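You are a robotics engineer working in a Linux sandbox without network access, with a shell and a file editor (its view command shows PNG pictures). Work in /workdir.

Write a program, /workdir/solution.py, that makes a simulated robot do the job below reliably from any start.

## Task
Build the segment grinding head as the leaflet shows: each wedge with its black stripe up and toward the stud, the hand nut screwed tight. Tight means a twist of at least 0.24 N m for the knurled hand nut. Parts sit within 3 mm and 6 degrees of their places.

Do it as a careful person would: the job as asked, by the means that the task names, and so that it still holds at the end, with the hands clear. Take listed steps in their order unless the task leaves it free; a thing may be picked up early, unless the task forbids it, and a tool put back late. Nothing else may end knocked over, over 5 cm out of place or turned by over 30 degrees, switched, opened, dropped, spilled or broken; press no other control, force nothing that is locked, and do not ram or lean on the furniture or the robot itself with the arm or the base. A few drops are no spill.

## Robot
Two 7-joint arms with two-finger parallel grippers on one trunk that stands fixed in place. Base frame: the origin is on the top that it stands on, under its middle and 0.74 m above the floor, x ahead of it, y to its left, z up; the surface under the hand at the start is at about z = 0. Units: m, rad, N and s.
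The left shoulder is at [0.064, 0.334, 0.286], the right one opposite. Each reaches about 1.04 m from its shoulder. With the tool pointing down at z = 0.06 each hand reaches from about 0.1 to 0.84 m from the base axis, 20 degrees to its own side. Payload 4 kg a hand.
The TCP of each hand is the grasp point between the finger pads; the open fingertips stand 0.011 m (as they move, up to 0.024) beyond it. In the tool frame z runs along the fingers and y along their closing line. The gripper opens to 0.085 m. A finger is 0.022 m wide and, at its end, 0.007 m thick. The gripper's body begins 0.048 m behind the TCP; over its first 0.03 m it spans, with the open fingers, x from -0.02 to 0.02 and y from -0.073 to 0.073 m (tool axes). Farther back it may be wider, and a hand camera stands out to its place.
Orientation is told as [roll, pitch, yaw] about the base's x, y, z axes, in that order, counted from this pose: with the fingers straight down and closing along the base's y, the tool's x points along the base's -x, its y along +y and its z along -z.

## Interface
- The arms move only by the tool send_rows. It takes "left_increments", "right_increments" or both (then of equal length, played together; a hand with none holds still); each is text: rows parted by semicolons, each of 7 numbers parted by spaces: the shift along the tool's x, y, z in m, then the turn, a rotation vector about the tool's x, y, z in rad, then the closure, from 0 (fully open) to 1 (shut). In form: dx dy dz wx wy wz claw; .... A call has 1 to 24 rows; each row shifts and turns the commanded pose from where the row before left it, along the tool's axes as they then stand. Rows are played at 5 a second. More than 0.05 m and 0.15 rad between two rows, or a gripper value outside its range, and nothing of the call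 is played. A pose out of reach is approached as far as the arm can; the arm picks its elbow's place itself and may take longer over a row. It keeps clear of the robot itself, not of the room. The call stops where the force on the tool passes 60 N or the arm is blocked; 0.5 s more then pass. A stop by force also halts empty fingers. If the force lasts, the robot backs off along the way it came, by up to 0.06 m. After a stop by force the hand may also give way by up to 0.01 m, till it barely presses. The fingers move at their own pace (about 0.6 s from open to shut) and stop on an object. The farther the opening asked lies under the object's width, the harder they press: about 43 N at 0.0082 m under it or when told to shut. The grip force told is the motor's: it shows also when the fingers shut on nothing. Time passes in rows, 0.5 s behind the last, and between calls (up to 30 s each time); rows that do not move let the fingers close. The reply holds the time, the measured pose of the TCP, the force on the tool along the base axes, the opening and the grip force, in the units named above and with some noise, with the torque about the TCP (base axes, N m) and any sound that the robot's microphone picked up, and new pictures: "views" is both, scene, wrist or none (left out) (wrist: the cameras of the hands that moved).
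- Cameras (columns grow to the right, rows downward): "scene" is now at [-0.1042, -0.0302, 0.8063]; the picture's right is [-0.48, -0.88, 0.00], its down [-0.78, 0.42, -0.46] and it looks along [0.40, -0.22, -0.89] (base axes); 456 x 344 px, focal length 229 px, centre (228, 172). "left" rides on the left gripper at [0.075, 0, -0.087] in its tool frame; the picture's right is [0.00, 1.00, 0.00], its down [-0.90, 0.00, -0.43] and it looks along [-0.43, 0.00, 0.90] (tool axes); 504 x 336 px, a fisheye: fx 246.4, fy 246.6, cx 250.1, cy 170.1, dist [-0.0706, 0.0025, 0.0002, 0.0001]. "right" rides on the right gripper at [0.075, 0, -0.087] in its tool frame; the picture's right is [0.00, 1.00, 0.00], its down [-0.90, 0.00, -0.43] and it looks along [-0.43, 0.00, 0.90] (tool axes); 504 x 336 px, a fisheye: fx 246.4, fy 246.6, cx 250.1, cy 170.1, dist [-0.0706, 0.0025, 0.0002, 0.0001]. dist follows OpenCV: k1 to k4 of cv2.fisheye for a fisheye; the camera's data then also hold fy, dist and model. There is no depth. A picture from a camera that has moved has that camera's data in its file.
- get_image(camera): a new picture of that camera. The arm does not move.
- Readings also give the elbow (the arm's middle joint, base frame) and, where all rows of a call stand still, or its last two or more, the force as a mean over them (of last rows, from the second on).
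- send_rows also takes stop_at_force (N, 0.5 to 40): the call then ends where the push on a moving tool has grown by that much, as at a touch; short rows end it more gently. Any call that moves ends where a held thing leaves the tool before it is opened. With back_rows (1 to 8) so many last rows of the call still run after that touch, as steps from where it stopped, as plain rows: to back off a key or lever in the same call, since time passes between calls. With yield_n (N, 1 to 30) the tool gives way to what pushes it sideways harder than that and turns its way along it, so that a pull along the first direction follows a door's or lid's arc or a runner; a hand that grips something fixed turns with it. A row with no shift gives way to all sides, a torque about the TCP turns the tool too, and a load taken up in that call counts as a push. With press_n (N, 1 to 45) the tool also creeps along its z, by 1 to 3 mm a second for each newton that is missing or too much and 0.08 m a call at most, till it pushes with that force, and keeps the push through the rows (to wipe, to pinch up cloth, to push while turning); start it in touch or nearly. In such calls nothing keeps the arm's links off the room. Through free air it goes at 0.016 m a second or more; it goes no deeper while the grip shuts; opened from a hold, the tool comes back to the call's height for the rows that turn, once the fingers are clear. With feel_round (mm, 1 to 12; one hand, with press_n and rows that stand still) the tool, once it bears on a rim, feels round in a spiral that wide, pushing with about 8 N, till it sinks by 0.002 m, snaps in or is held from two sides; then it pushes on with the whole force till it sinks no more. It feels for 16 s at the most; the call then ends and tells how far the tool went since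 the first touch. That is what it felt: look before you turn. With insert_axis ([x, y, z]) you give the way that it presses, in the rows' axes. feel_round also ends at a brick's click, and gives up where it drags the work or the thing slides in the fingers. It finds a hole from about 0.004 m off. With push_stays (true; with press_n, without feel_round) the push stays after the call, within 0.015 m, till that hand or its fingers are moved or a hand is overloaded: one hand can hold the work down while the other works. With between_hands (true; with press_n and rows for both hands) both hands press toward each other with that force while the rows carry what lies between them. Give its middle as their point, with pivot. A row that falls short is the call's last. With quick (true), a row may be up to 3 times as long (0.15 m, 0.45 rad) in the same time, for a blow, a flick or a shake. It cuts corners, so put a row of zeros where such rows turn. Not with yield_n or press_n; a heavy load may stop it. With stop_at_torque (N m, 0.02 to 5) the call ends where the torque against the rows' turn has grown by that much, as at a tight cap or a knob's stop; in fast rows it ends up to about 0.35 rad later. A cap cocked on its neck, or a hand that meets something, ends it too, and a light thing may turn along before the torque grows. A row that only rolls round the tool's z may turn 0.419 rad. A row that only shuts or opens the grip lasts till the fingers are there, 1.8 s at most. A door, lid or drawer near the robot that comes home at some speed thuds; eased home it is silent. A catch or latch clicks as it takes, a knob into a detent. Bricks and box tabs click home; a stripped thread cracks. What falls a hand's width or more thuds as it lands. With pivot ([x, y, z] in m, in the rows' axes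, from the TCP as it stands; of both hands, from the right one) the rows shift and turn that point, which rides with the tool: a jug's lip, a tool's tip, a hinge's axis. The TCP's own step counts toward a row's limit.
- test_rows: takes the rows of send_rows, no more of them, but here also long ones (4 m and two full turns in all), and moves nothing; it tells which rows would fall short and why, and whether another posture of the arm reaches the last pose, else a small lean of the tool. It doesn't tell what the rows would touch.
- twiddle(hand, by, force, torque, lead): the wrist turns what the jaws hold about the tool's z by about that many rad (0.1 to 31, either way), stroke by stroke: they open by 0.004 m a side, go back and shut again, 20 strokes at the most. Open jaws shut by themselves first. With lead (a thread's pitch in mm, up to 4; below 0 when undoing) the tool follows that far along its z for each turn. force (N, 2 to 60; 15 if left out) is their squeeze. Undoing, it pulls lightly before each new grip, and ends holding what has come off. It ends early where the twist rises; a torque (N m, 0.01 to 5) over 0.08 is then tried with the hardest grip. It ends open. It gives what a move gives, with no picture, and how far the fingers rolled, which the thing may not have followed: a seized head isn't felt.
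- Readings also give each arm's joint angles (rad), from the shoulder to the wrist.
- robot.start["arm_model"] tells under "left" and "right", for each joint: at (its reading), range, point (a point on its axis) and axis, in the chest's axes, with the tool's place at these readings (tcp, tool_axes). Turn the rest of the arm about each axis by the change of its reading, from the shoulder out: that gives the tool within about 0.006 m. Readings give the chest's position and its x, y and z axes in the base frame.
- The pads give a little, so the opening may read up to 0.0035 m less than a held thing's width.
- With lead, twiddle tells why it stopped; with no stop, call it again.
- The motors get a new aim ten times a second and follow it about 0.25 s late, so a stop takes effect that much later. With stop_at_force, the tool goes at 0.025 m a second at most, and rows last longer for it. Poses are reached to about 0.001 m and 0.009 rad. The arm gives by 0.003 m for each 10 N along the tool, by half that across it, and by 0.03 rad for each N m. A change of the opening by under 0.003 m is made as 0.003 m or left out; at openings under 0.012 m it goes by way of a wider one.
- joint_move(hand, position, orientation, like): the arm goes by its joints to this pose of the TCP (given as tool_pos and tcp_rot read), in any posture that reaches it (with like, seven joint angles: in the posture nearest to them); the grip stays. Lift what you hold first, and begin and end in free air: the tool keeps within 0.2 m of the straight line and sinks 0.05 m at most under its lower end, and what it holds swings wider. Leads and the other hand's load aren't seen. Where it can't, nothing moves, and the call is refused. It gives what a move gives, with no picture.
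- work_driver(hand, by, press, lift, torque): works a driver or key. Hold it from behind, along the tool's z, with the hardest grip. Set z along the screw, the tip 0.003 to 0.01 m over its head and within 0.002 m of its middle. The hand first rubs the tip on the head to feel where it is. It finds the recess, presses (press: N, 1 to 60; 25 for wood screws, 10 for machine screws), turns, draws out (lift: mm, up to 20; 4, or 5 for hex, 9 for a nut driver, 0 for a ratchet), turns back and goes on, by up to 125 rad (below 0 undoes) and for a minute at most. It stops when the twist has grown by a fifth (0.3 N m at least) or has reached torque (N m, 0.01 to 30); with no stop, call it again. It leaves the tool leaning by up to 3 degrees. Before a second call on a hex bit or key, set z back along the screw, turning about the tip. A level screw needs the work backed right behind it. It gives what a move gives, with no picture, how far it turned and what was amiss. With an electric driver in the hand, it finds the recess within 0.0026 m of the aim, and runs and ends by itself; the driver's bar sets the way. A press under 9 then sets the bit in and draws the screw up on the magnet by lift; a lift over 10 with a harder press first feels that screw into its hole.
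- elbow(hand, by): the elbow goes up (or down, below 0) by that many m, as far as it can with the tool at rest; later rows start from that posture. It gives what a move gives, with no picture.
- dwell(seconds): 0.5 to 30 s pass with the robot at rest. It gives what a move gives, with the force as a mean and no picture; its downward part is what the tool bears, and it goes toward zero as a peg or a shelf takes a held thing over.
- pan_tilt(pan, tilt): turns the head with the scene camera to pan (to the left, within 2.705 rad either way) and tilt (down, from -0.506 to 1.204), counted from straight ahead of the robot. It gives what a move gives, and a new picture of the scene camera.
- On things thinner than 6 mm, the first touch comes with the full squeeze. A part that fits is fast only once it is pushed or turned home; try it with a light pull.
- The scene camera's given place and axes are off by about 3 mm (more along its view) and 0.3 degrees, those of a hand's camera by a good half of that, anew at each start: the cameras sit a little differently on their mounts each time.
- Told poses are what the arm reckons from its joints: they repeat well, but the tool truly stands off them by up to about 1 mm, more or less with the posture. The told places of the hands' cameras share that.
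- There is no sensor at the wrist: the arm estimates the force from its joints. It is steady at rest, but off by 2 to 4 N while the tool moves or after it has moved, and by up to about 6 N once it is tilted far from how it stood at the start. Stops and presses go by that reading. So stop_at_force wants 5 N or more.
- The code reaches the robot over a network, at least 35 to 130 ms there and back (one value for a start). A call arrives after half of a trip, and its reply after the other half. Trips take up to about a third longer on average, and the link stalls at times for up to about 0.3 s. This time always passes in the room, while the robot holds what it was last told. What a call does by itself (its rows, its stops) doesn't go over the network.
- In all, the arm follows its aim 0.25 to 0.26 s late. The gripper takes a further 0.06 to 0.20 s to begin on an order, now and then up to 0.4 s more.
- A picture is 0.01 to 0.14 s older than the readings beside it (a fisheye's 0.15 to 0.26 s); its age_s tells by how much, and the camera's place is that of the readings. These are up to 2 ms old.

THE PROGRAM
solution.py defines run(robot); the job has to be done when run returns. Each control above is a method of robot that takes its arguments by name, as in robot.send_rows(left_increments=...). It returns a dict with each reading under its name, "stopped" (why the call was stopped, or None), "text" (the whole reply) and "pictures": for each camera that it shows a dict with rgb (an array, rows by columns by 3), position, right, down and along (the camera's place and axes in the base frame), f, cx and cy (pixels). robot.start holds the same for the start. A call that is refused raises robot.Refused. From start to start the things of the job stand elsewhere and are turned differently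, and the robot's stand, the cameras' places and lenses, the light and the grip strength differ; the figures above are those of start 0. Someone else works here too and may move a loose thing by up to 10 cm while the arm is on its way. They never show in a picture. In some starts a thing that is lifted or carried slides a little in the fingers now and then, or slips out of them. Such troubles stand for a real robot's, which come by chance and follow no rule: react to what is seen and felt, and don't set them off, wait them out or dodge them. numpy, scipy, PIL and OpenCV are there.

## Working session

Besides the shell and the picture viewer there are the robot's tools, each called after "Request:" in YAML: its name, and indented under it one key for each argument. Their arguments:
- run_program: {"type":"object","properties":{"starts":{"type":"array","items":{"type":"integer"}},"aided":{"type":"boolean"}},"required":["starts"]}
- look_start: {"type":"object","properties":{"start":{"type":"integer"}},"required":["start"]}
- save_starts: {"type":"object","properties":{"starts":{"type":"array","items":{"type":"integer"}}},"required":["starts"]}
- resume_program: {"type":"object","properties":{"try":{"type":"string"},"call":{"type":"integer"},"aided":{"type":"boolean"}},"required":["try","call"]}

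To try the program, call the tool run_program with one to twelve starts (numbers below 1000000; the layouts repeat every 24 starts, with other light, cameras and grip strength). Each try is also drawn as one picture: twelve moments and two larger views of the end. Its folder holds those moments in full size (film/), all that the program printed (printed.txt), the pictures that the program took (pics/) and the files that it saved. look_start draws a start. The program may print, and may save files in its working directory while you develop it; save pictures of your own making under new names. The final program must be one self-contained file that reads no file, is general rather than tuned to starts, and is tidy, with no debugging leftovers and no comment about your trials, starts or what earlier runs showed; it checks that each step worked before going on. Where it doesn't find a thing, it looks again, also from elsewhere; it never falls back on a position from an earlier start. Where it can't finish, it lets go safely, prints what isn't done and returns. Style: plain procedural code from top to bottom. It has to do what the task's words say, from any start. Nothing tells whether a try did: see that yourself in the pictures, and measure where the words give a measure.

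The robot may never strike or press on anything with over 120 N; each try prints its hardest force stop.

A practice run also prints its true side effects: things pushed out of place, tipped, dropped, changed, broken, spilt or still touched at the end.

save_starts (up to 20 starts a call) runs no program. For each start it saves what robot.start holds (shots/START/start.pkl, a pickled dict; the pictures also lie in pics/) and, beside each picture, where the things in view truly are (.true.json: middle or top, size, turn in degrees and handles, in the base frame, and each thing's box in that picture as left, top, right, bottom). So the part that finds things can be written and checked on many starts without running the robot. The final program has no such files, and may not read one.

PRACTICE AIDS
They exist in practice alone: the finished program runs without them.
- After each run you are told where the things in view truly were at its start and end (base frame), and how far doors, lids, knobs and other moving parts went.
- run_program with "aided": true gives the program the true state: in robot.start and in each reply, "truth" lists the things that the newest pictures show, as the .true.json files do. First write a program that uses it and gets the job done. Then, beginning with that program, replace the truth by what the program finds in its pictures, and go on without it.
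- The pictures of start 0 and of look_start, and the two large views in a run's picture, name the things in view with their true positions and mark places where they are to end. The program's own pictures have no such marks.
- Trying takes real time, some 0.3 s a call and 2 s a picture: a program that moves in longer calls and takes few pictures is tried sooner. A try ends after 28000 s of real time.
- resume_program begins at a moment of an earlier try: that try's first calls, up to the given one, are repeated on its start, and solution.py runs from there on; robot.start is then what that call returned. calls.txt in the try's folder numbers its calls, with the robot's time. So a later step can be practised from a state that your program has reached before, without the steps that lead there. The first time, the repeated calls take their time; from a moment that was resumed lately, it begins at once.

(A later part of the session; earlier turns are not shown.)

```bash
cd /workdir; cat src/e_find.py src/f_plan.py
```

```text
# ---------------------------------------------------------------- finding the parts

def range_image(view, solids):
    camera = camera_pose(view)
    rays = CAMERAS[view["camera"]]["rays"][1::3, 1::3] @ camera[:3, :3].T
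    ranges = cv2.resize(free_range(camera[:3, 3], rays, solids), view["clear"].shape[::-1], interpolation=cv2.INTER_NEAREST)
    return cv2.erode(ranges, np.ones((3, 3)))


def clues_for(kind, views, leave_out=()):
    """Per view and pixel: how surely it shows a new thing of this kind, whether it tells anything, and the free range."""
    colour, clues = KINDS[kind]["colour"], []
    alike = [part for part in WORLD["parts"] if part["pose"] is not None and KINDS[part["kind"]]["colour"] == colour]
    solids = head_solids() + part_solids([*leave_out, *alike])
    for view in views:
        ranges = range_image(view, solids + [box(pose([0, 0, -0.51]), [4, 4, 1])])
        if "backdrop" not in view:
            view["backdrop"] = range_image(view, backdrop_solids() + trunk_solids() + view["arms"])
        tells = (view["clear"] & (ranges < view["backdrop"])).astype(np.uint8)
        for part in alike:
            if not any(part is p for p in leave_out):
                paint(tells, project(view, carry(part["pose"], KINDS[part["kind"]]["corners"] * 1.04)), 0)
        shows = cv2.GaussianBlur(view["colours"][colour].astype(np.float32), (0, 0), 0.8)
        clues.append((view, np.dstack([shows * tells, tells, ranges]).astype(np.float32)))
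    return clues


def votes(clues, points):
    """In how many views each point shows the colour, and in how many it could."""
    counts = np.zeros(points.shape[:-1] + (2,))
    for view, clue in clues:
        values = sample(clue, project(view, points))
        counts += values[..., :2] * (norm(points - camera_pose(view)[:3, 3]) < values[..., 2] + 0.002)[..., None]
    return counts[..., 0], counts[..., 1]


def filling(kind, clues, poses):
    """How well things at these poses stay within the coloured pixels (0 to 1)."""
    skin = KINDS[kind]["skin"]
    hits, chances = votes(clues, carry(poses, skin * (1 - 0.003 / KINDS[kind]["size"])))
    return ((hits + 0.25) / (chances + 0.4)).mean(-1)


def lowest(kind, poses):
    return carry(poses, KINDS[kind]["corners"])[..., 2].min(-1)


def guess_poses(kind, clues, seed):
    """Poses of a thing round a seed point that fill the colour well: one for each way to rest, and some leaning ones."""
    random, rests, reach = np.random.default_rng(0), KINDS[kind]["rests"], KINDS[kind]["size"].max() / 2
    leans = np.arange(len(rests) + 2 * (KINDS[kind]["colour"] != "wood")) >= len(rests)
    count = (len(leans), 360)
    R = np.concatenate([np.repeat(rests[:, None], count[1], 1), spin(random.normal(0, 2, (leans.sum(), count[1], 3)))])
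    poses = pose(seed + random.uniform(-0.8, 0.8, count + (3,)) * reach, turn(2, random.uniform(0, 2 * np.pi, count)) @ R)
    poses[:, ::2, 2, 3] -= lowest(kind, poses[:, ::2])
    for scale in (0.3, 0.2, 0.14, 0.09, 0.06, 0.035, 0.02, 0):
        poses[..., 2, 3] -= np.minimum(lowest(kind, poses), 0)
        scores = filling(kind, clues, poses)
        best = np.take_along_axis(poses, np.argsort(-scores)[:, :8, None, None], 1)
        noise = random.normal(0, scale, (len(leans), 128, 6)) * (np.arange(128) >= 8)[:, None]
        noise[~leans, :, 3:5] = 0
        poses = np.tile(best, (1, 16, 1, 1))
        poses = pose(poses[..., :3, 3] + noise[..., :3] * reach * [0.7, 0.7, 0.35], spin(1.5 * noise[..., 3:]) @ poses[..., :3, :3])
    scores, kept = scores.max(1), []
    for i in np.argsort(-scores - 0.02 * ~leans):
        skin = carry(poses[i, 0], KINDS[kind]["skin"])
        unlike = all(np.min([distance(solid, skin) for solid in solids_of(kind, T)], 0).max() > 0.003 for T in kept)
        if unlike and scores[i] > max(scores.max() - 0.08, 0.5):
            kept.append(poses[i, 0])
    return kept


def rested(kind, T):
    """The pose T, set level and down on the table where it nearly is so, and the spreads that then remain."""
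    downs = KINDS[kind]["rests"][:, 2] @ T[:3, :3].T
    if kind in ROUND:
        flat = T[:3, 2] * UP @ UP * T[:3, 2] - UP
        downs = np.array([T[:3, 2] * np.sign(T[2, 2]), -flat / (norm(flat) + 1e-9)])
    up = downs[np.abs(downs[:, 2]).argmax() if kind == "segment" else downs[:, 2].argmax()]
    if abs(up[2]) < np.cos(0.12):
        return T, np.array([0.004, 0.004, 0.004, 0.2, 0.2, 0.2])
    T = pose(T[:3, 3], spin(-lean_of(up * np.sign(up[2]))) @ T[:3, :3])
    if lowest(kind, T) > 0.004:
        return T, np.array([0.004, 0.004, 0.004, 0.004, 0.004, 0.2])
    return shifted(T, -lowest(kind, T) * UP), np.array([0.004, 0.004, 1e-4, 0.001, 0.001, 0.2])


def mark_contrast(kind, views, T, solids):
    """How much darker than the face round it a wedge's stripe or the nut's hole looks (-1 to 1); 0 if it isn't seen."""
    points, contrasts = carry(T, DARK_MARKS[kind]), [0.0]
    for view in views:
        sight = camera_pose(view)[:3, 3] - points[0]
        if sight @ T[:3, 2] * np.sign(DARK_MARKS[kind][0, 2]) > 0.3 * norm(sight):
            mark, plain = np.log(sample(view["rgb"][..., 0], project(view, points)) + 4).reshape(2, 4)
            contrasts += list((plain - mark)[unhidden(view, points, solids + view["arms"]).reshape(2, 4).all(0)])
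    return np.clip(2 * np.mean(contrasts), -1, 1)


def own_solids(kind, T):
    """What of a stepped part can hide its own edges."""
    return [(place, half - [0, 0, 0.001], radius - 0.001) for place, half, radius in solids_of(kind, T) if kind in ("disc", "nut")]


def fit_thing(kind, views, T, prior, reaches, solids):
    T, met = fit_shape(views, KINDS[kind]["edges"], T, prior, reaches, solids + own_solids(kind, T))
    if kind in DARK_MARKS:
        contrast = mark_contrast(kind, views, T, solids)
        met *= 0.8 + 0.2 * contrast if kind == "wedge" else 1 + 0.6 * contrast
    return T, met


def settle(kind, views, T, solids):
    """Fits a thing's edges, starting at T and at its twins. Gives the best pose and how well it fits.

    A pose that leans counts for less, and one that reaches into the table for much less.
    """
    def fit(T, reaches):
        start, spread = rested(kind, T)
        T, met = fit_thing(kind, views, start, near(start, spread), reaches, solids)
        return T, met * (0.93 if spread[3] > 0.1 else 1) / (1 + (min(lowest(kind, T) + 0.001, 0) / 0.004) ** 2)

    return fit(max((fit(T @ twin, [3, 2]) for twin in KINDS[kind]["twins"]), key=lambda found: found[1])[0], [2, 1.5, 1.5])


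def refuted(point):
    """Whether a close look has shown that there is no part at this point."""
    return any(norm(point - mirage) < 0.008 for mirage in WORLD["mirages"])


def best_clues(clues, point, count):
    """The clues of the nearest views that show a point."""
    costs = [norm(camera_pose(view)[:3, 3] - point) + 1 - votes([(view, clue)], point + block([0.02] * 3))[1].mean() for view, clue in clues]
    return [clues[i] for i in np.argsort(costs)[:count] if costs[i] < 1.3]


def identify(kind, clues, seed, hunches=()):
    """The pose of the thing at a seed point, and how credible it is."""
    clues = best_clues(clues, seed, 6)
    views, solids = [view for view, _ in clues], trunk_solids() + bench_solids() + part_solids()
    massive = trunk_solids() + backdrop_solids() + part_solids() + [cylinder(WORLD["bench"], HEAD_RADIUS, 2 * POCKET_FLOOR)]
    best = (None, 0.0)
    for guess in [*hunches, *guess_poses(kind, clues, seed)] if len(clues) > 1 else []:
        T, met = settle(kind, views, guess, solids)
        score = met * filling(kind, clues, T)
        if score > best[1] and not refuted(T[:3, 3]) and clearance(carry(T, KINDS[kind]["skin"] * 0.5), 0.0, massive) > -0.009:
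            best = (T, score)
    return best


def spot(kind, views, low, high):
    """Gives poses to the missing things of a kind that the views show between two corners on the bench."""
    if kind == "pin":
        return spot_pins(views, low, high)
    cell = 0.005 if KINDS[kind]["size"].min() < 0.02 and KINDS[kind]["size"].max() < 0.05 else 0.008
    axes = [np.arange(a, b, cell) for a, b in zip(low, high)] + [np.arange(0.006, 0.095, 0.01)]
    points = carry(WORLD["bench"], grid(*axes)).reshape(*map(len, axes), 3)
    likely = np.ones(points.shape[:-1])
    blur = np.sort(KINDS[kind]["size"])[1] / 4 / cell
    for part in missing(kind):
        clues, open_cells = clues_for(kind, views), likely > 0.45
        hits, chances = votes(clues, points[open_cells])
        likely[open_cells], likely[~open_cells] = hits / (chances + 0.8), 0
        merit, around = (ndimage.gaussian_filter(likely * (likely > 0.45), [k * blur, k * blur, 0.4]) for k in (1, 4))
        merit, found = merit * (merit > 0.15) * (1 - around) ** 2, []
        while len(found) < 10 and merit.max() > 0 and not any(score > 0.55 for _, score in found):
            seed = points[np.unravel_index(merit.argmax(), merit.shape)]
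            merit[norm(points - seed) < 0.012 + KINDS[kind]["size"].max() / 3] = 0
            found.append(identify(kind, clues, seed))
        T, score = max(found + [(None, 0.0)], key=lambda fit: fit[1])
        if score < 0.3:
            return
        plain = abs(lowest(kind, T)) < 1e-4 and rested(kind, T)[1][3] < 0.1 and (kind != "wedge" or T[2, 2] > 0.9)
        part.update(pose=T, sure=score > 0.4 and plain, examined=False)


def level_field(views, frame, half, height, solids, feature):
    """The mean of a feature of the views' colours on a level plane, per millimetre."""
    x, y = (np.arange(-round(h / 0.001), round(h / 0.001) + 1) * 0.001 for h in half)
    coarse = carry(frame, grid(x[::4], y[::4], [height]))
    total, weight = np.zeros((len(x), len(y)), np.float32), 0
    for view in views:
        seen = unhidden(view, coarse, solids + view["arms"]) * np.clip(0.38 / norm(coarse - camera_pose(view)[:3, 3]), 0, 1) ** 4
        if seen.max() > 0.3:
            seen = cv2.resize(seen.reshape(len(x[::4]), -1).astype(np.float32), (len(y), len(x)))
            total = total + seen * feature(top_map(view, np.log(view["rgb"] + 20), frame, half, 0.001, height))
            weight = weight + seen
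    return total / np.maximum(weight, min(len(views), 2.5))


def edges_in(log):
    """Edges, as complex numbers of twice their angle."""
    slope = cv2.Sobel(log, cv2.CV_32F, 0, 1) + 1j * cv2.Sobel(log, cv2.CV_32F, 1, 0)
    return (slope ** 2).mean(-1) / ((np.abs(slope) ** 2).mean(-1) + 0.15 ** 2)


def gleams_in(log):
    """Narrow grey things that are brighter than what lies on both sides of them."""
    streak = cv2.morphologyEx(log[..., 2], cv2.MORPH_TOPHAT, cv2.getStructuringElement(cv2.MORPH_ELLIPSE, (11, 11)))
    return cv2.GaussianBlur(streak ** 2 / (streak ** 2 + 0.15 ** 2) * (np.ptp(log, axis=-1) < 0.15), (0, 0), 1.2)


def mean_at(field, points):
    """For each place of a field: its mean at these points round that place."""
    (rows, columns), padded = field.shape, np.pad(field, 35)
    return sum(padded[i:i + rows, j:j + columns] for i, j in np.round(points[:, :2] / 0.001).astype(int) + 35) / len(points)


def match_ends(field):
    """How well each place of an edge field shows the round end of a standing pin."""
    arc = grid([0.0046], [-0.001, 0, 0.001], [0])
    met = [mean_at((field * np.exp(-2j * angle)).real, arc @ turn(2, angle).T) for angle in np.arange(8) * np.pi / 4]
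    return [np.exp(np.log(np.clip(met, 0.05, 1)).mean(0))], [np.eye(3)]


def match_bars(field):
    """For each heading, how well each place of a gleam field shows a streak as long as a pin."""
    headings, scores = turn(2, np.arange(36) * np.pi / 36), []
    for R in headings:
        *thirds, before, after = (mean_at(field, grid(x + np.array([-0.004, 0, 0.004]), [0], [0]) @ R.T) for x in (-0.016, 0, 0.016, -0.029, 0.029))
        beside = mean_at(field, grid([-0.015, 0, 0.015], [-0.007, 0.007], [0]) @ R.T)
        scores.append((np.min(thirds, 0) + np.mean(thirds, 0) - np.maximum(before, after) - beside) / 2)
    return scores, headings @ turn(1, np.pi / 2)


def guess_pins(views, low, high, solids):
    """Pins mirror what is round them. Standing ones are told by their round end, lying ones by their gleam."""
    frame, half = WORLD["bench"] @ pose([*(np.add(low, high) / 2), 0]), np.subtract(high, low) / 2
    guesses = []
    for ground, holes in ((0, []), (0.018, [0.006]), (HEAD_TOP, [PIN_TOP - 0.045, POCKET_FLOOR])):
        ways = [(foot + 0.0225, foot + 0.045, edges_in, match_ends) for foot in [ground, *holes]]
        for middle, height, feature, match in ways + [(ground + 0.005, ground + 0.009, gleams_in, match_bars)]:
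            scores, turns = match(level_field(views, frame, half, height, solids, feature))
            best, which = np.max(scores, 0), np.argmax(scores, 0)
            for i, j in np.argwhere((best == ndimage.maximum_filter(best, 15)) & (best > 0.2)):
                T = frame @ pose([*((np.array([i, j]) - np.array(best.shape) // 2) * 0.001), middle], turns[which[i, j]])
                drop = free_range(T[:3, 3] * [1, 1, 0] + UP, -UP[None], solids)[0]
                if abs(1 - min(drop, 1) - ground) < 0.004:
                    guesses.append((best[i, j], T))
    return sorted(guesses, key=lambda guess: -guess[0])


def find_pins(views, low, high):
    """The poses of pins between two corners on the bench, and how credible each is; the best first. Those in holes are likelier."""
    solids, found = trunk_solids() + bench_solids() + part_solids(), []
    for score, T in guess_pins(views, low, high, solids)[:60]:
        if T[2, 2] > 0.9:
            some = sorted(views, key=lambda view: difference(view["told"], T)[0])[:6]
            end, foot = carry(T, [[0, 0, 0.0225]]), lowest("pin", T)
            grey = np.concatenate([sample(view["colours"]["grey"], project(view, end))[unhidden(view, end, solids)] for view in some])
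            T, met = fit_thing("pin", some, T, near(T, [0.002, 0.002, 3e-4, 0.01, 0.01, 0.1]), [2, 1.5, 1.5], solids)
            likely = 1.7 if 0.003 < foot < 0.01 or place_of("pin", T) is not None else 0.6 if foot > 0.03 else 1
            score *= met * likely * (grey.sum() > 0.6 * len(grey))
        else:
            score **= 3
        if not refuted(T[:3, 3]):
            found.append((T, score))
    return sorted(found, key=lambda fit: -fit[1])


def spot_pins(views, low, high):
    for T, score in find_pins(views, low, high) if missing("pin") else []:
        if missing("pin") and score > 0.05 and clearance(carry(T, KINDS["pin"]["skin"]), 0.0, solids_for(loose("pin"))) > 0:
            missing("pin")[0].update(pose=T, sure=score > 0.35 and T[2, 2] > 0.9, examined=False)


def survey(rows=(-0.17, 0.11), columns=(-0.36, -0.18, 0.0, 0.2, 0.4)):
    """Pictures the bench from above."""
    points = carry(WORLD["bench"], [[x, y, 0.02] for k, y in enumerate(columns) for x in rows[::1 - 2 * (k % 2)]])
    views = []
    for point in points[::-1] if LINK["busy"] == "left" else points:
        for hand in hands_for(point):
            view = look_at(hand, point, [0.33, 0.38, 0.44], limit=4)
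            if view is not None:
                views.append(view)
                break
    return views


def look_round(point, ranges, count=3, leave_out=()):
    """Pictures of a point from several sides."""
    views = []
    for hand in hands_for(point):
        for R in turn(2, polar(hand, pose(point))[0] + np.pi / 2 + 2 * np.pi * np.arange(count) / count):
            view = look_at(hand, point, ranges, R @ [np.sin(0.4), 0, -np.cos(0.4)], leave_out=leave_out, limit=4.5)
            if view is not None and all(difference(view["told"], known["told"])[0] > 0.03 for known in views):
                views.append(view)
        if len(views) > 1:
            break
    return views


# ---------------------------------------------------------------- keeping track of the parts

COUNTS = {"wedge rack": 1, "segment rack": 1, "disc": 1, "segment": 6, "wedge": 6, "sleeve": 1, "nut": 1, "pin": 2}


def parts_of(kind):
    return [part for part in WORLD["parts"] if part["kind"] == kind]


def missing(kind):
    return [part for part in parts_of(kind) if part["pose"] is None]


def loose(kind):
    return [part for part in parts_of(kind) if part["pose"] is not None and part["place"] is None]


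def bench_point(point):
    return carry(inverse(WORLD["bench"]), point[None])[0, :2]


def spot_all(views):
    for kind in list(COUNTS)[:-1]:
        spot(kind, views, [-0.34, 0.1 if kind == "segment rack" else -0.48], [0.3, -0.1 if kind == "wedge rack" else 0.48])
    for rack in loose("wedge rack"):
        middle = bench_point(rack["pose"][:3, 3])
        spot("pin", views, middle - [0.15, 0.09], middle + [0.15, 0.09])


def take_stock():
    """Finds the racks and all parts. The pins are first looked for on the wedges' rack."""
    WORLD["parts"] = [{"kind": kind, "pose": None, "place": None, "last": None, "sure": True, "examined": False, "tried": [], "cleared": 0}
                      for kind, count in COUNTS.items() for _ in range(count)]
    views = WORLD.pop("views") + survey()
    find_leaflet(views)
    spot_all(views)
    if any(missing(kind) for kind in COUNTS):
        spot_all(views + survey((-0.27, -0.05, 0.16), (-0.42, -0.27, -0.09, 0.1, 0.3)))
    WORLD["floor"] = 0


def examine(part):
    """Looks at a part closely from three sides and finds its pose anew. A lying wedge is also looked at from its ends."""
    kind, hunch, point, ranges = part["kind"], part["pose"], part["pose"][:3, 3], [0.17, 0.21, 0.26, 0.32]
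    views = look_round(point, ranges, leave_out=[part])
    forget(part, point)
    if kind == "pin":
        T, score = [*find_pins(views, bench_point(point) - 0.04, bench_point(point) + 0.04), (None, 0)][0]
    else:
        T, score = identify(kind, clues_for(kind, views), point, [hunch])
    if kind == "wedge" and T is not None and abs(T[2, 2]) < 0.5:
        ends = [look_at(LINK["busy"], T[:3, 3], ranges, (way * T[:3, 2] - UP) / np.sqrt(2), limit=4.5) for way in (1, -1)]
        T, score = identify(kind, clues_for(kind, views + [view for view in ends if view is not None]), point, [T])
    if score > {"pin": 0.17, "nut": 0.33}.get(kind, 0.25):
        part.update(pose=T, sure=True, examined=True)
    else:
        WORLD["mirages"].append(point)


def recover(kind, views, middle, reach):
    """Spots missing parts on the bench round a point and examines doubtful finds, till there are no more."""
    for _ in range(4):
        lost = missing(kind)
        spot(kind, views, *np.clip([middle - reach, middle + reach], [-0.45, -0.7], [0.3, 0.65]))
        doubtful = [part for part in lost if part["pose"] is not None and not part["sure"]]
        for part in doubtful:
            trace = part["last"]
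            examine(part)
            part["last"] = part["last"] if trace is None else trace
        if not doubtful or not missing(kind):
            return


def search(kind, everywhere):
    """Looks for the missing parts of a kind round where they were last, and then, if asked, everywhere.

    A part may be moved meanwhile, so a first find that doesn't hold is followed up in new pictures.
    """
    for part in missing(kind) * 2:
        if part["pose"] is None and part["last"] is not None:
            point, part["last"] = part["last"], None
            recover(kind, look_round(point + 0.02 * UP, [0.26, 0.31, 0.38]), bench_point(point), 0.2)
    views = []
    for plan in ((), ((-0.32, -0.07, 0.18), (-0.55, -0.3, -0.09, 0.1, 0.3, 0.5))):
        if everywhere and missing(kind):
            WORLD["mirages"].clear()
            views += survey(*plan)
            recover(kind, views, np.zeros(2), 1)
    for part in parts_of(kind):
        part["last"] = None


def colour_share(view, kind, poses, solids=()):
    """For poses of a part: the share of its skin that the picture can show, and of that the share in its colour."""
    points = carry(poses, KINDS[kind]["skin"] * (1 - 0.004 / KINDS[kind]["size"]))
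    seen = unhidden(view, points, solids)
    shows = sample(view["colours"][KINDS[kind]["colour"]], project(view, points))
    return seen.mean(-1), ((shows * seen).sum(-1) + 0.5) / (seen.sum(-1) + 1)


def review(view):
    """Doubts the loose parts that a picture should show but doesn't."""
    for part in loose("wedge") + loose("segment") + loose("disc"):
        solids = trunk_solids() + bench_solids() + part_solids([part]) + view["arms"]
        seen, coloured = colour_share(view, part["kind"], part["pose"], solids)
        if seen > 0.8 and coloured < 0.2 and difference(part["pose"], view["told"])[0] < 0.3:
            forget(part, part["pose"][:3, 3])


def confirm(part, view):
    """Refits a loose part in a close picture. Tells whether it lies where it was thought to.

    One picture can't tell that of a lying pin, which has to have been examined instead.
    """
    kind, solids = part["kind"], trunk_solids() + bench_solids() + part_solids([part])
    if kind == "pin" and abs(part["pose"][2, 2]) < 0.5:
        return part["examined"]
    start, spread = rested(kind, part["pose"])
    T, met = fit_thing(kind, [view], start, near(start, np.minimum(spread, [0.002, 0.002, 1e-4, 0.01, 0.01, 0.05])), [3, 2, 1.5], solids)
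    if kind not in ("pin", "nut"):
        met *= colour_share(view, kind, T, solids)[1]
    off, turned = difference(T, start)
    if met < (0.12 if part["examined"] else 0.25) or off > 0.004 or turned > 0.15:
        return False
    if kind == "wedge" and 0 != mark_contrast(kind, [view], T, solids) < (-0.1 if part["examined"] else 0.5):
        return False
    part["pose"] = T
    return True


# ---------------------------------------------------------------- planning a grasp

def pinches_of(kind):
    """The ways to pinch a part: closing line, width, points that the pads may cover (midway between them), cost."""
    X, Y = np.eye(3)[:2]
    if kind in ROUND:
        wide, low, high = {"pin": (0.01, -0.022, 0.022), "sleeve": (0.028, -0.0065, 0.0065),
                           "disc": (2 * BOSS, PLATE - 0.013, 0.013), "nut": (0.036, -0.004, 0.01)}[kind]
        pinches = [(axis, wide, grid([0], [0], np.linspace(low, high, 45)), 0) for axis in turn(2, np.arange(12) * np.pi / 12)[:, 0]]
        if kind != "disc":
            radii = (0.002, 0.004) if kind == "pin" else (0.007, 0.009, 0.011)
            pinches.append((UP, KINDS[kind]["size"][2], np.vstack([ring(radius, 0) for radius in radii]), 1))
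        return pinches
    x, y, z = (np.linspace(-half, half, int(half / 0.0008)) for half in KINDS[kind]["size"] / 2)
    if kind == "segment":
        return [(X, 0.018, grid([0], y, z), 0.6), (Y, 0.05, grid(x, [0], z), 0)]
    side = grid(x, [0], z)
    side = side[side[:, 0] > (0.02 - side[:, 2]) * np.tan(WEDGE_SLOPE) - WEDGE_HALF]
    slant = turn(1, -WEDGE_SLOPE / 2)
    return [(Y, 0.03, side, 0), (UP, 0.04, grid(x[x > -0.003], y, [0]), 1),
            (slant[:, 0], 0.0135, grid([0.0012], y, z) @ slant.T, 3)]


def grasps_of(kind):
    """Tool poses in the part's frame, with the width between the pads and a cost that tells how weak the hold is."""
    grasps = []
    for axis, wide, patch, cost in pinches_of(kind):
        first = np.cross(axis, UP) if abs(axis[2]) < 0.9 else np.array([1.0, 0, 0])
        for along in spin(axis * np.arange(24)[:, None] * np.pi / 12) @ (first / norm(first)):
            across, depth = np.cross(axis, along), patch @ along
            for bite in (0.0035, 0.0065, 0.009, 0.011, 0.0145, 0.018, 0.025):
                reached = patch[depth < depth.min() + bite]
                spare = np.ptp(reached @ across) / 2 - 0.012
                for aside in (0, 0.007, -0.007, 0.0105, -0.0105) if kind == "pin" else (0, spare, -spare)[:3 if spare > 0.006 else 1]:
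                    middle = reached.mean(0) @ across + aside
                    covered = reached[np.abs(reached @ across - middle) < 0.01]
                    if len(covered) < 3 or bite > np.ptp(depth) + 0.012:
                        continue
                    weak = 0.005 / bite + 0.002 / (norm(covered.std(0)) + 1e-4) + 10 * abs(middle) + 30 * abs(aside)
                    if weak < (2.9 if kind == "pin" else 2.2):
                        p = (patch[0] @ axis) * axis + middle * across + (depth.min() + bite - tip_length(wide)) * along
                        grasps += [(pose(p, np.stack([s * across, s * axis, along], 1)), wide, cost + weak) for s in (1, -1)]
    return [np.array(column) for column in zip(*grasps)]


def jaw_balls(wide):
    """The hand round a part of this width: a little open, and shut."""
    ajar = hand_balls(wide + SLACK) + [0, 0, tip_length(wide) - tip_length(wide + SLACK), 0]
    return ajar, hand_balls(wide)


def nearby(solids, point, reach):
    return [solid for solid in solids if distance(solid, point) < reach]


def appraise(hand, tools, widths, way, solids, own=(), least=0.0014):
    """The cost of coming to each tool pose from a way off (inf if it can't be done), and the posture to start in."""
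    costs, postures = np.full(len(tools), np.inf), np.zeros((len(tools), 7))
    steps = shifted(tools[:, None], way[..., None, :] * np.array([1, 0.5, 0, 0.12, 0.27, 0.75])[:, None])
    gaps = np.zeros(len(tools))
    for wide in np.unique(widths):
        some, (ajar, shut) = widths == wide, jaw_balls(wide)
        gaps[some] = np.minimum(hand_gap(tools[some], shut, solids), hand_gap(tools[some], ajar, [*solids, *own]))
        some &= gaps > least
        bulky = ajar + [0, 0, 0, 0.002] * (ajar[:, 3:] > 0.005)
        gaps[some] = np.minimum(gaps[some], hand_gap(steps[some], bulky, [*solids, *own]).min(-1))
    free = gaps > least
    if free.any():
        postures[free], strain = posture_for(hand, steps[free, :3], solids)
        tilt = np.arccos(np.clip(-tools[free, 2, 2], -1, 1))
        costs[free] = strain + 1.5 * tilt + 100 * np.clip(0.004 - gaps[free], 0, 1)
    return costs, postures


def approach_way(tools):
    """The way back from a grasp: upward, but square to the closing line."""
    way = UP - tools[..., :3, 1] * tools[..., 2:3, 1]
    return 0.07 * way / norm(way)[..., None]


def pick_options(hand, part, leave_out=(), extra=()):
    """The grasps by which a hand can take a part: (grasp, width, cost, posture), the best first."""
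    grasps, widths, costs = GRASPS[part["kind"]]
    tools = part["pose"] @ grasps
    some = np.flatnonzero((tools[:, 2, 2] < -0.3) & (np.abs(tools[:, 2, 1]) < 0.5))
    solids = nearby([*obstacles(hand, [part, *leave_out]), *extra], part["pose"][:3, 3], 0.6)
    strain, postures = appraise(hand, tools[some], widths[some], approach_way(tools[some]), solids, solids_of(part["kind"], part["pose"]))
    total = costs[some] + strain + 4 * np.abs(tools[some, 2, 1]) + 0.05 * effort(hand, tools[some], postures)
    order = np.argsort(total)[:np.isfinite(total).sum()]
    return grasps[some[order]], widths[some[order]], total[order], postures[order]


def lift_for(kind, seats):
    """The way up from a seat till the part is above everything on the bench."""
    return np.maximum(0.125 - lowest(kind, seats), 0.03)[..., None] * UP


def best_pairing(hand, part, grasps, widths, costs, seats, seat_costs):
    """Of all pairs of a grasp and a seat the cheapest that can be done: cost, grasp's index, seat, posture above it."""
    upright = -(seats[None, :, 2, :3] * grasps[:, None, :3, 2]).sum(-1)
    bounds = costs[:, None] + seat_costs + 1.5 * np.arccos(np.clip(upright, -1, 1))
    bounds[(upright < 0.22) | (np.abs((seats[None, :, 2, :3] * grasps[:, None, :3, 1]).sum(-1)) > 0.3)] = np.inf
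    order = np.argsort(bounds, None)[:np.isfinite(bounds).sum()]
    solids, best = obstacles(hand, [part]), (np.inf, None, None, None)
    least = -0.001 if ARMS[hand]["part"] is part else 0.0014
    for first in range(0, min(len(order), 18000), 300):
        i, j = np.unravel_index(order[first:first + 300], bounds.shape)
        if bounds[i[0], j[0]] > best[0] - 0.3:
            break
        tools = seats[j] @ grasps[i]
        strain, postures = appraise(hand, tools, widths[i], lift_for(part["kind"], seats[j]), solids, least=least)
        total = costs[i] + seat_costs[j] + strain + 0.05 * effort(hand, tools, postures)
        k = total.argmin()
        if total[k] < best[0]:
            best = (total[k], i[k], seats[j[k]], postures[k])
    return best


def pairing(hand, part, grasps, widths, costs, seats, seat_costs):
    """Like best_pairing; if the fingers are in the way, the part may stay a little short of its seat."""
    for short in (0, 0.003, 0.006, 0.009)[:4 if ARMS[hand]["part"] is part or part["kind"] in ("sleeve", "nut") else 1]:
        cost, i, seat, posture = best_pairing(hand, part, grasps, widths, costs, shifted(seats, short * UP), seat_costs)
        if seat is not None:
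            return cost + 500 * short, i, shifted(seat, -short * UP), posture
    return np.inf, None, None, None


SLACK = 0.009
GRASPS = {kind: grasps_of(kind) for kind in ("pin", "sleeve", "wedge", "disc", "segment", "nut")}
```

```bash
cd /workdir; sed -n 1,330p src/g_job.py
```

```text
# ---------------------------------------------------------------- where parts can go

ORDER = ("pin", "sleeve", "wedge", "disc", "segment", "nut")
ENTRIES = {"pin": HEAD_TOP, "sleeve": STUD_TOP, "wedge": HEAD_TOP, "disc": STUD_TOP, "segment": HEAD_TOP, "nut": STUD_TOP}
TWIST, KNURL_GRIP = 0.42, 0.0175


def places_of(kind):
    """Where the parts of a kind belong, in the bench frame."""
    if kind == "pin":
        return pose([[0, y, PIN_TOP - 0.0225] for y in (-HOLE_PITCH, HOLE_PITCH)])
    if kind == "wedge":
        return pose(R=POCKETS) @ pose([WEDGE_PITCH, 0, WEDGE_TOP - 0.02])
    if kind == "segment":
        return pose(R=POCKETS) @ pose([(SLOT_OUTER + SLOT_MIDDLE) / 2, 0, POCKET_FLOOR + 0.0425])
    height = {"sleeve": HEAD_TOP + 0.0065, "disc": WEDGE_TOP + 0.013, "nut": WEDGE_TOP + 0.036}[kind]
    return pose([[0, 0, height]], POCKETS[0])


def symmetries_of(kind):
    """The turns that leave a part as it was."""
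    steps = {"wedge": 1, "segment": 2, "disc": 2}.get(kind, 24)
    flips = turn(0, np.array([0, np.pi] if kind in ("pin", "sleeve", "segment") else [0]))
    return pose(R=(turn(2, np.arange(steps) * 2 * np.pi / steps)[:, None] @ flips).reshape(-1, 3, 3))


def pedestal_range(points):
    """How far points lie from the pedestal of each working hand."""
    return np.array([norm(points[..., :2] - ARMS[hand]["shoulder"][:2]) for hand in WORLD["hands"]])


def head_seats(kind):
    """The poses that a part may have in a free place of the head, and their costs. Cramped places come first."""
    taken = [part["place"] for part in parts_of(kind)]
    seats = np.concatenate([T @ symmetries_of(kind) for k, T in enumerate(WORLD["bench"] @ places_of(kind)) if k not in taken])
    room = np.minimum(pedestal_range(seats[:, :3, 3]).min(0), 0.3)
    return seats, 12 * (room - room.min())


def askew(kind, R):
    """How many quarter turns it takes to stand a part up that is turned like this."""
    ups = R[..., None, 2:3, :] @ symmetries_of(kind)[:, :3, :3]
    return (1 - ups[..., 0, 2] + np.abs(ups[..., 0, 1])).min(-1)


def table_seats(part):
    """Poses in which a part can be set down in a free spot, and their costs. Upright is best."""
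    kind = part["kind"]
    points = carry(WORLD["bench"], grid(np.arange(-0.24, 0.13, 0.02), np.arange(-0.42, 0.43, 0.02), [0.01]))
    room = np.min([distance(solid, points) for solid in trunk_solids() + bench_solids() + part_solids([part])], 0)
    room -= KINDS[kind]["size"].max() / 2
    cramped = 40 * np.clip(0.07 - room, 0, 1) + 8 * np.clip(np.abs(pedestal_range(points) - 0.42) - 0.08, 0, 1).min(0)
    cramped = np.where(room > 0.02, cramped + norm(points - WORLD["bench"][:3, 3]), np.inf)
    spots = []
    while len(spots) < 7 and np.isfinite(cramped.min()):
        spots.append((points[cramped.argmin()], cramped.min()))
        cramped[norm(points - spots[-1][0]) < 0.1] = np.inf
    rests = KINDS[kind]["rests"][:1 if kind == "disc" else None, None]
    R = turn(2, np.arange(8) * np.pi / 4)[:, None, None] @ rests @ symmetries_of(kind)[:, :3, :3]
    R = R.reshape(-1, 3, 3)[np.unique(R.reshape(-1, 9).round(3) + 0.0, axis=0, return_index=True)[1]]
    upon = pose(-lowest(kind, pose(R=R))[:, None] * UP, R)
    return (np.concatenate([shifted(upon, point * [1, 1, 0]) for point, _ in spots]),
            np.concatenate([6 * askew(kind, R) + cost for _, cost in spots]))


def coaxial(grasps):
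    """Which grasps hold the nut so that a roll of the tool screws it on."""
    return (grasps[..., 2, 2] < -np.cos(0.06)) & (norm(carry(inverse(grasps), np.zeros((1, 3)))[..., 0, :2]) < 0.002)


def plan_for(part, to_head, hands=None):
    """The cheapest way to take a part to the head, or to a free spot on the table."""
    seats, seat_costs = head_seats(part["kind"]) if to_head else table_seats(part)
    best = {"cost": np.inf}
    for hand in hands_for(part["pose"][:3, 3], hands):
        options = pick_options(hand, part)
        if to_head and part["kind"] in ("nut", "wedge"):
            fit = coaxial(options[0]) if part["kind"] == "nut" else options[1] > 0.02
            options = [column[fit] for column in options]
        grasps, widths, costs, postures = options
        for tried in [T for by, T in part["tried"] if by == hand]:
            costs = costs + 0.5 + 2 * (difference(part["pose"] @ grasps, tried)[1] < 0.7)
        cost, i, seat, _ = pairing(hand, part, grasps, widths, costs, seats, seat_costs)
        cost += 0.7 * (hand != LINK["busy"]) + 5 * (not to_head)
        if cost < best["cost"]:
            best = {"cost": cost, "hand": hand, "part": part, "to_head": to_head, "seat": seat,
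                    "grasp": grasps[i], "wide": widths[i], "posture": postures[i]}
        if best["cost"] < 3:
            break
    return best


def leads_on(part, seat):
    """Whether a part could be taken from a seat on the table to the head, or at least be stood up further."""
    kind, there = part["kind"], {**part, "pose": seat, "tried": []}
    if np.isfinite(plan_for(there, True)["cost"]):
        return True
    plan = plan_for(there, False)
    return np.isfinite(plan["cost"]) and askew(kind, plan["seat"][:3, :3]) < askew(kind, seat[:3, :3]) - 0.5


def pushers(part, way, on_top):
    """Tool poses for pushing a part that way with the shut fingers: low behind it, or just over its top."""
    kind, middle = part["kind"], part["pose"][:3, 3]
    leans = np.vstack([[0, 0, 0]] + [lean * turn(2, np.arange(8) * np.pi / 4)[:, 0] for lean in (0.25, 0.45, 0.7)])
    R = (spin(leans)[:, None] @ turn(2, np.arctan2(way[1], way[0]) + np.arange(8) * np.pi / 4) @ DOWN).reshape(-1, 3, 3)
    corners, tips = carry(part["pose"], KINDS[kind]["corners"]), grid([-0.011, 0.011], [-0.0075, 0.0075], [tip_length(0)])
    if on_top:
        tip = middle * [1, 1, 0] + (corners[:, 2].max() + 0.004) * UP
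    else:
        tip = middle * [1, 1, 0] - way * (0.02 - ((corners - middle) @ way).min()) + (corners[:, 2].min() + 0.003) * UP
    tips = tips @ R.swapaxes(1, 2)
    weights = np.exp(-(tips[..., 2:] - tips[..., 2:].min(1, keepdims=True)) / 0.002) if on_top else np.ones((len(R), 4, 1))
    return pose(tip - (weights * tips).sum(1) / weights.sum(1) * [1, 1, 0] - tips[..., 2:].min(1) * UP, R)


def plan_push(part):
    """The cheapest way to push a part that no grasp can reach to where one can. A flat one may also be dragged by its top."""
    kind, T, best = part["kind"], part["pose"], {"cost": np.inf}
    share, skin = np.linspace(0, 1, 6)[:, None], KINDS[kind]["skin"]
    things = trunk_solids() + bench_solids() + part_solids([part])
    touch = min(clearance(carry(T, skin), 0.0, things), 0) - 0.001
    flat = np.ptp(carry(T, skin)[:, 2]) < 0.027 and kind != "pin"
    before = {hand: len(pick_options(hand, part)[2]) for hand in WORLD["hands"]}
    for far, on_top, angle in grid([0.03, 0.055, 0.085, 0.12], range(1 + flat), np.arange(24) * np.pi / 12):
        way = turn(2, angle)[:, 0]
        least = 30 * far + (3 if on_top else 0 if kind in ROUND else 6 * np.arccos(np.abs(way @ T[:3, :3]).max()))
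        if least + 2 > best["cost"] or clearance(carry(shifted(T, share * far * way), skin), 0.0, things).min() < touch:
            continue
        tools, push = pushers(part, way, on_top), (far + 0.008 * (not on_top)) * way
        for hand in WORLD["hands"]:
            solids = nearby(obstacles(hand, [part]), T[:3, 3], 0.7)
            costs, postures = appraise(hand, tools, np.zeros(len(tools)), approach_way(tools), solids, solids_of(kind, T))
            costs += appraise(hand, shifted(tools, push), np.zeros(len(tools)), approach_way(tools), solids)[0] + least
            costs[hand_gap(shifted(tools[:, None], share * push), hand_balls(SLACK), solids).min(1) < 0.001] = np.inf
            if costs.min() < best["cost"]:
                afterwards = pick_options(hand, {**part, "pose": shifted(T, far * way)}, [part])[2]
                i, cost = costs.argmin(), costs.min() + 40 / (len(afterwards) + 1)
                if len(afterwards) > 3 + 1.5 * before[hand] and cost < best["cost"]:
                    best = {"cost": cost, "hand": hand, "part": part, "push": push, "on_top": on_top,
                            "grasp": inverse(T) @ tools[i], "wide": 0.0, "posture": postures[i]}
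    return best


def shut_in(part):
    """Whether a part would be hard to reach once the others of its kind stand in the head."""
    kind = part["kind"]
    full = [solid for T in WORLD["bench"] @ places_of(kind) for solid in solids_of(kind, T)]
    return all(len(pick_options(hand, part, loose(kind), full)[2]) < 12 for hand in WORLD["hands"])


def plans_for(parts):
    """Ways to get on with some parts, the most direct first: to the head or a better spot, by a push, by clearing the way."""
    for hands, goals in ((None, ((True, 3.2), (False, 9))), (HANDS, ((False, 9),))):
        best = {"cost": np.inf}
        for to_head, enough in goals:
            for part in parts:
                if best["cost"] > enough:
                    best = min(best, plan_for(part, to_head, hands), key=lambda plan: plan["cost"])
        yield best
    for part in parts:
        yield plan_push(part)
    others = [part for kind in ORDER for part in loose(kind) if part["cleared"] < 2 and not any(part is p for p in parts)]
    gaps = [min(difference(part["pose"], stuck["pose"])[0] for stuck in parts) for part in others]
    for k in np.argsort(gaps)[:(np.array(gaps) < 0.17).sum()]:
        if not others[k]["sure"]:
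            examine(others[k])
        if others[k]["pose"] is not None:
            plan = plan_for(others[k], False)
            others[k]["cleared"] += np.isfinite(plan["cost"])
            yield plan


def choose(kind):
    """What to move next. Parts that lie on the head go first, and segments that a fuller head would shut in."""
    def remote(part):
        return norm(part["pose"][:2, 3] - WORLD["bench"][:2, 3])

    parts = sorted(loose(kind), key=remote)
    urgent = [part for part in parts if remote(part) < HEAD_RADIUS or kind == "segment" and shut_in(part)]
    return next((plan for some in (urgent, parts) if some for plan in plans_for(some) if np.isfinite(plan["cost"])), None)


# ---------------------------------------------------------------- handling a part

def raise_part(hand):
    """Lifts the held part above everything; on the head, where it could be caught, only with a light pull."""
    arm = ARMS[hand]
    T = tool(hand) @ arm["grip"]
    guard = {"stop_at_force": 25} if norm(bench_point(T[:3, 3])) < HEAD_RADIUS else {}
    move(hand, shifted(arm["aim"], lift_for(arm["part"]["kind"], T)), **guard)


def close_in(hand, part, grasp, wide, posture):
    """Takes the fingers to a part, after a last look at it. Tells whether they got there."""
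    T = part["pose"] @ grasp
    way = approach_way(T)
    ARMS[hand]["opening"] = wide + SLACK
    part["tried"].append((hand, T))
    if not travel(hand, shifted(T, way), posture):
        return False
    view = snap(hand)
    review(view)
    if part["pose"] is None or not confirm(part, view):
        part.update(sure=False, tried=[])
        return False
    T = part["pose"] @ grasp
    move(hand, shifted(T, 0.8 * way))
    move(hand, T, stop_at_force=8)
    if 0.0008 < difference(tool(hand), T)[0] < 0.003 and LINK["now"]["stopped"] is None:
        steer(hand, T, stop_at_force=8)
    if difference(tool(hand), T)[0] < 0.0035:
        return True
    withdraw(hand)
    part["sure"] = False
    return False


def withdraw(hand):
    """Draws the empty hand back from among the things."""
    aim = ARMS[hand]["aim"]
    move(hand, shifted(aim, approach_way(aim) * max(1, (0.14 - aim[2, 3]) / 0.07)))


def shove(hand, part, push, on_top):
    """Pushes a part along with the shut fingers, gently."""
    if on_top:
        sink(hand, 0.015)
        move(hand, shifted(ARMS[hand]["aim"], -0.002 * UP))
    start = tool(hand)[:3, 3]
    move(hand, shifted(ARMS[hand]["aim"], push), stop_at_force=20 if on_top else 12)
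    gone = norm(tool(hand)[:2, 3] - start[:2]) - 0.008 * (not on_top)
    part.update(pose=shifted(part["pose"], push * max(gone, 0) / norm(push)), sure=False)
    move(hand, shifted(ARMS[hand]["aim"], 0.005 * (UP if on_top else -push / norm(push))))
    withdraw(hand)


def take(hand, part, grasp, wide):
    """Shuts the fingers on a part and lifts it, if they hold it."""
    set_opening(hand, 0)
    if abs(width(hand) - wide) < 0.0035:
        off = inverse(tool(hand)) @ part["pose"] @ grasp
        grip = pose(off[:3, 3] * [1, 0, 1], turn(1, np.arctan2(off[0, 2], off[2, 2]))) @ inverse(grasp)
        ARMS[hand].update(part=part, grip=grip, wide=wide)
        part.update(pose=None, tried=[])
        raise_part(hand)
    else:
        set_opening(hand, wide + SLACK)
        withdraw(hand)
        part["sure"] = False


def edge_merit(view, kind, edges, poses):
    """For each pose, how well a part's edges lie on changes of colour, with none of its colour outside them (0 to 1)."""
    pixels = project(view, carry(poses, edges[:, :3]))
    along = project(view, carry(poses, edges[:, :3] + 1e-4 * edges[:, 3:6])) - pixels
    normals = along[..., ::-1] * [1, -1] / (norm(along)[..., None] + 1e-12)
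    normals *= np.sign((normals * (pixels - project(view, poses[:, None, :3, 3]))).sum(-1))[..., None]
    before, left, right, after = (sample(view["rgb"], pixels + k * normals) for k in (-2.4, -0.8, 0.8, 2.4))
    change = norm(right - left)
    merit = np.clip(change / (np.maximum(norm(left - before), norm(after - right)) + 2) - 0.6, 0, 1) * change / (change + 12)
    if kind in COLOURFUL:
        sight = carry(inverse(poses), camera_pose(view)[None, :3, 3]) - edges[:, :3]
        outline = (edges[:, 6:9] * sight).sum(-1) * (edges[:, 9:] * sight).sum(-1) < 0
        merit -= outline * sample(view["colours"][KINDS[kind]["colour"]], pixels + 2.4 * normals)
    clear = sample(view["clear"], pixels)
    return (clear * merit).sum(-1) / (clear.sum(-1) + 0.1 * len(edges))


def check_grip(hand, view):
    """Finds anew how the held part sits in the fingers. Tells whether it has slid.

    A part slides mostly along its weight and turns about the pads. Edges along the closing line show that best.
    A pin has none that can be relied on.
    """
    arm, held = ARMS[hand], view["tool"]
    kind, T = arm["part"]["kind"], held @ arm["grip"]
    if kind == "pin":
        return False
    if kind != "disc":
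        view = {**view, "clear": np.ones_like(view["clear"])}
    pad = held @ pose([0, 0, tip_length(arm["wide"]) - 0.006], turn(1, np.arctan2(-held[2, 0], -held[2, 2])))
    hanging = inverse(pad) @ T
    edges = shown_edges(view, KINDS[kind]["edges"], T, own_solids(kind, T))
    edges = edges[np.abs(edges[:, 3:6] @ arm["grip"][1, :3]) > 0.6]
    edges = edges[::len(edges) // 40 + 1]

    def merit_of(slides):
        poses = pad @ pose(slides[:, :3], turn(1, slides[:, 3])) @ hanging
        coloured = colour_share(view, kind, poses)[1] if kind in COLOURFUL else 1
        odd = norm((slides - [0, 0, 0.001, 0]) / [0.003, 1, 0.006, 0.06])
        return edge_merit(view, kind, edges, poses) * coloured - 0.03 * odd * (1 + odd / 2), poses

    fine = grid(*[[-1, -0.5, 0, 0.5, 1]] * 3)[:, [0, 0, 1, 2]] * [0.0005, 0, 0.0005, 0.008]
    slides = grid([-0.001, 0, 0.001], [0], np.arange(-0.005, 0.0121, 0.0007), np.arange(-12, 13) * 0.012)
    merit = merit_of(slides)[0]
    slides = np.vstack([grid([-0.001, 0, 0.001], [0], [0], [0]), slides[np.argsort(-merit)[:12]]])
    merit, poses = merit_of(np.concatenate([slide + fine for slide in slides]))
    off, turned = difference(poses[merit.argmax()], T)
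    slid = merit.max() > 1.15 * merit[:3 * len(fine)].max() + 0.03 and (off > 0.0022 or turned > 0.035)
    if slid:
        arm["grip"] = inverse(held) @ poses[merit.argmax()]
    return slid


def seat_for(hand, seats, seat_costs):
    """The best seat for the held part and the posture above it."""
    arm = ARMS[hand]
    return pairing(hand, arm["part"], inverse(arm["grip"])[None], np.array([arm["wide"]]), np.zeros(1), seats, seat_costs)[2:]


def bring(hand, seats, seat_costs):
    """Carries the held part to above the best of the seats. Gives that seat, or None."""
    arm = ARMS[hand]
    part = arm["part"]
    for _ in range(4):
        seat, posture = seat_for(hand, seats, seat_costs)
        if seat is None:
            return None
        arrived = travel(hand, shifted(seat @ inverse(arm["grip"]), lift_for(part["kind"], seat)), posture)
        view = snap(hand)
        if arm["part"] is None:
            return None
        if not check_grip(hand, view) and arrived:
            return seat
        if not arrived:
            off, turned = difference(seats, seat)
            seat_costs = seat_costs + 2 * ((off < 0.01) & (turned < 0.6))
```

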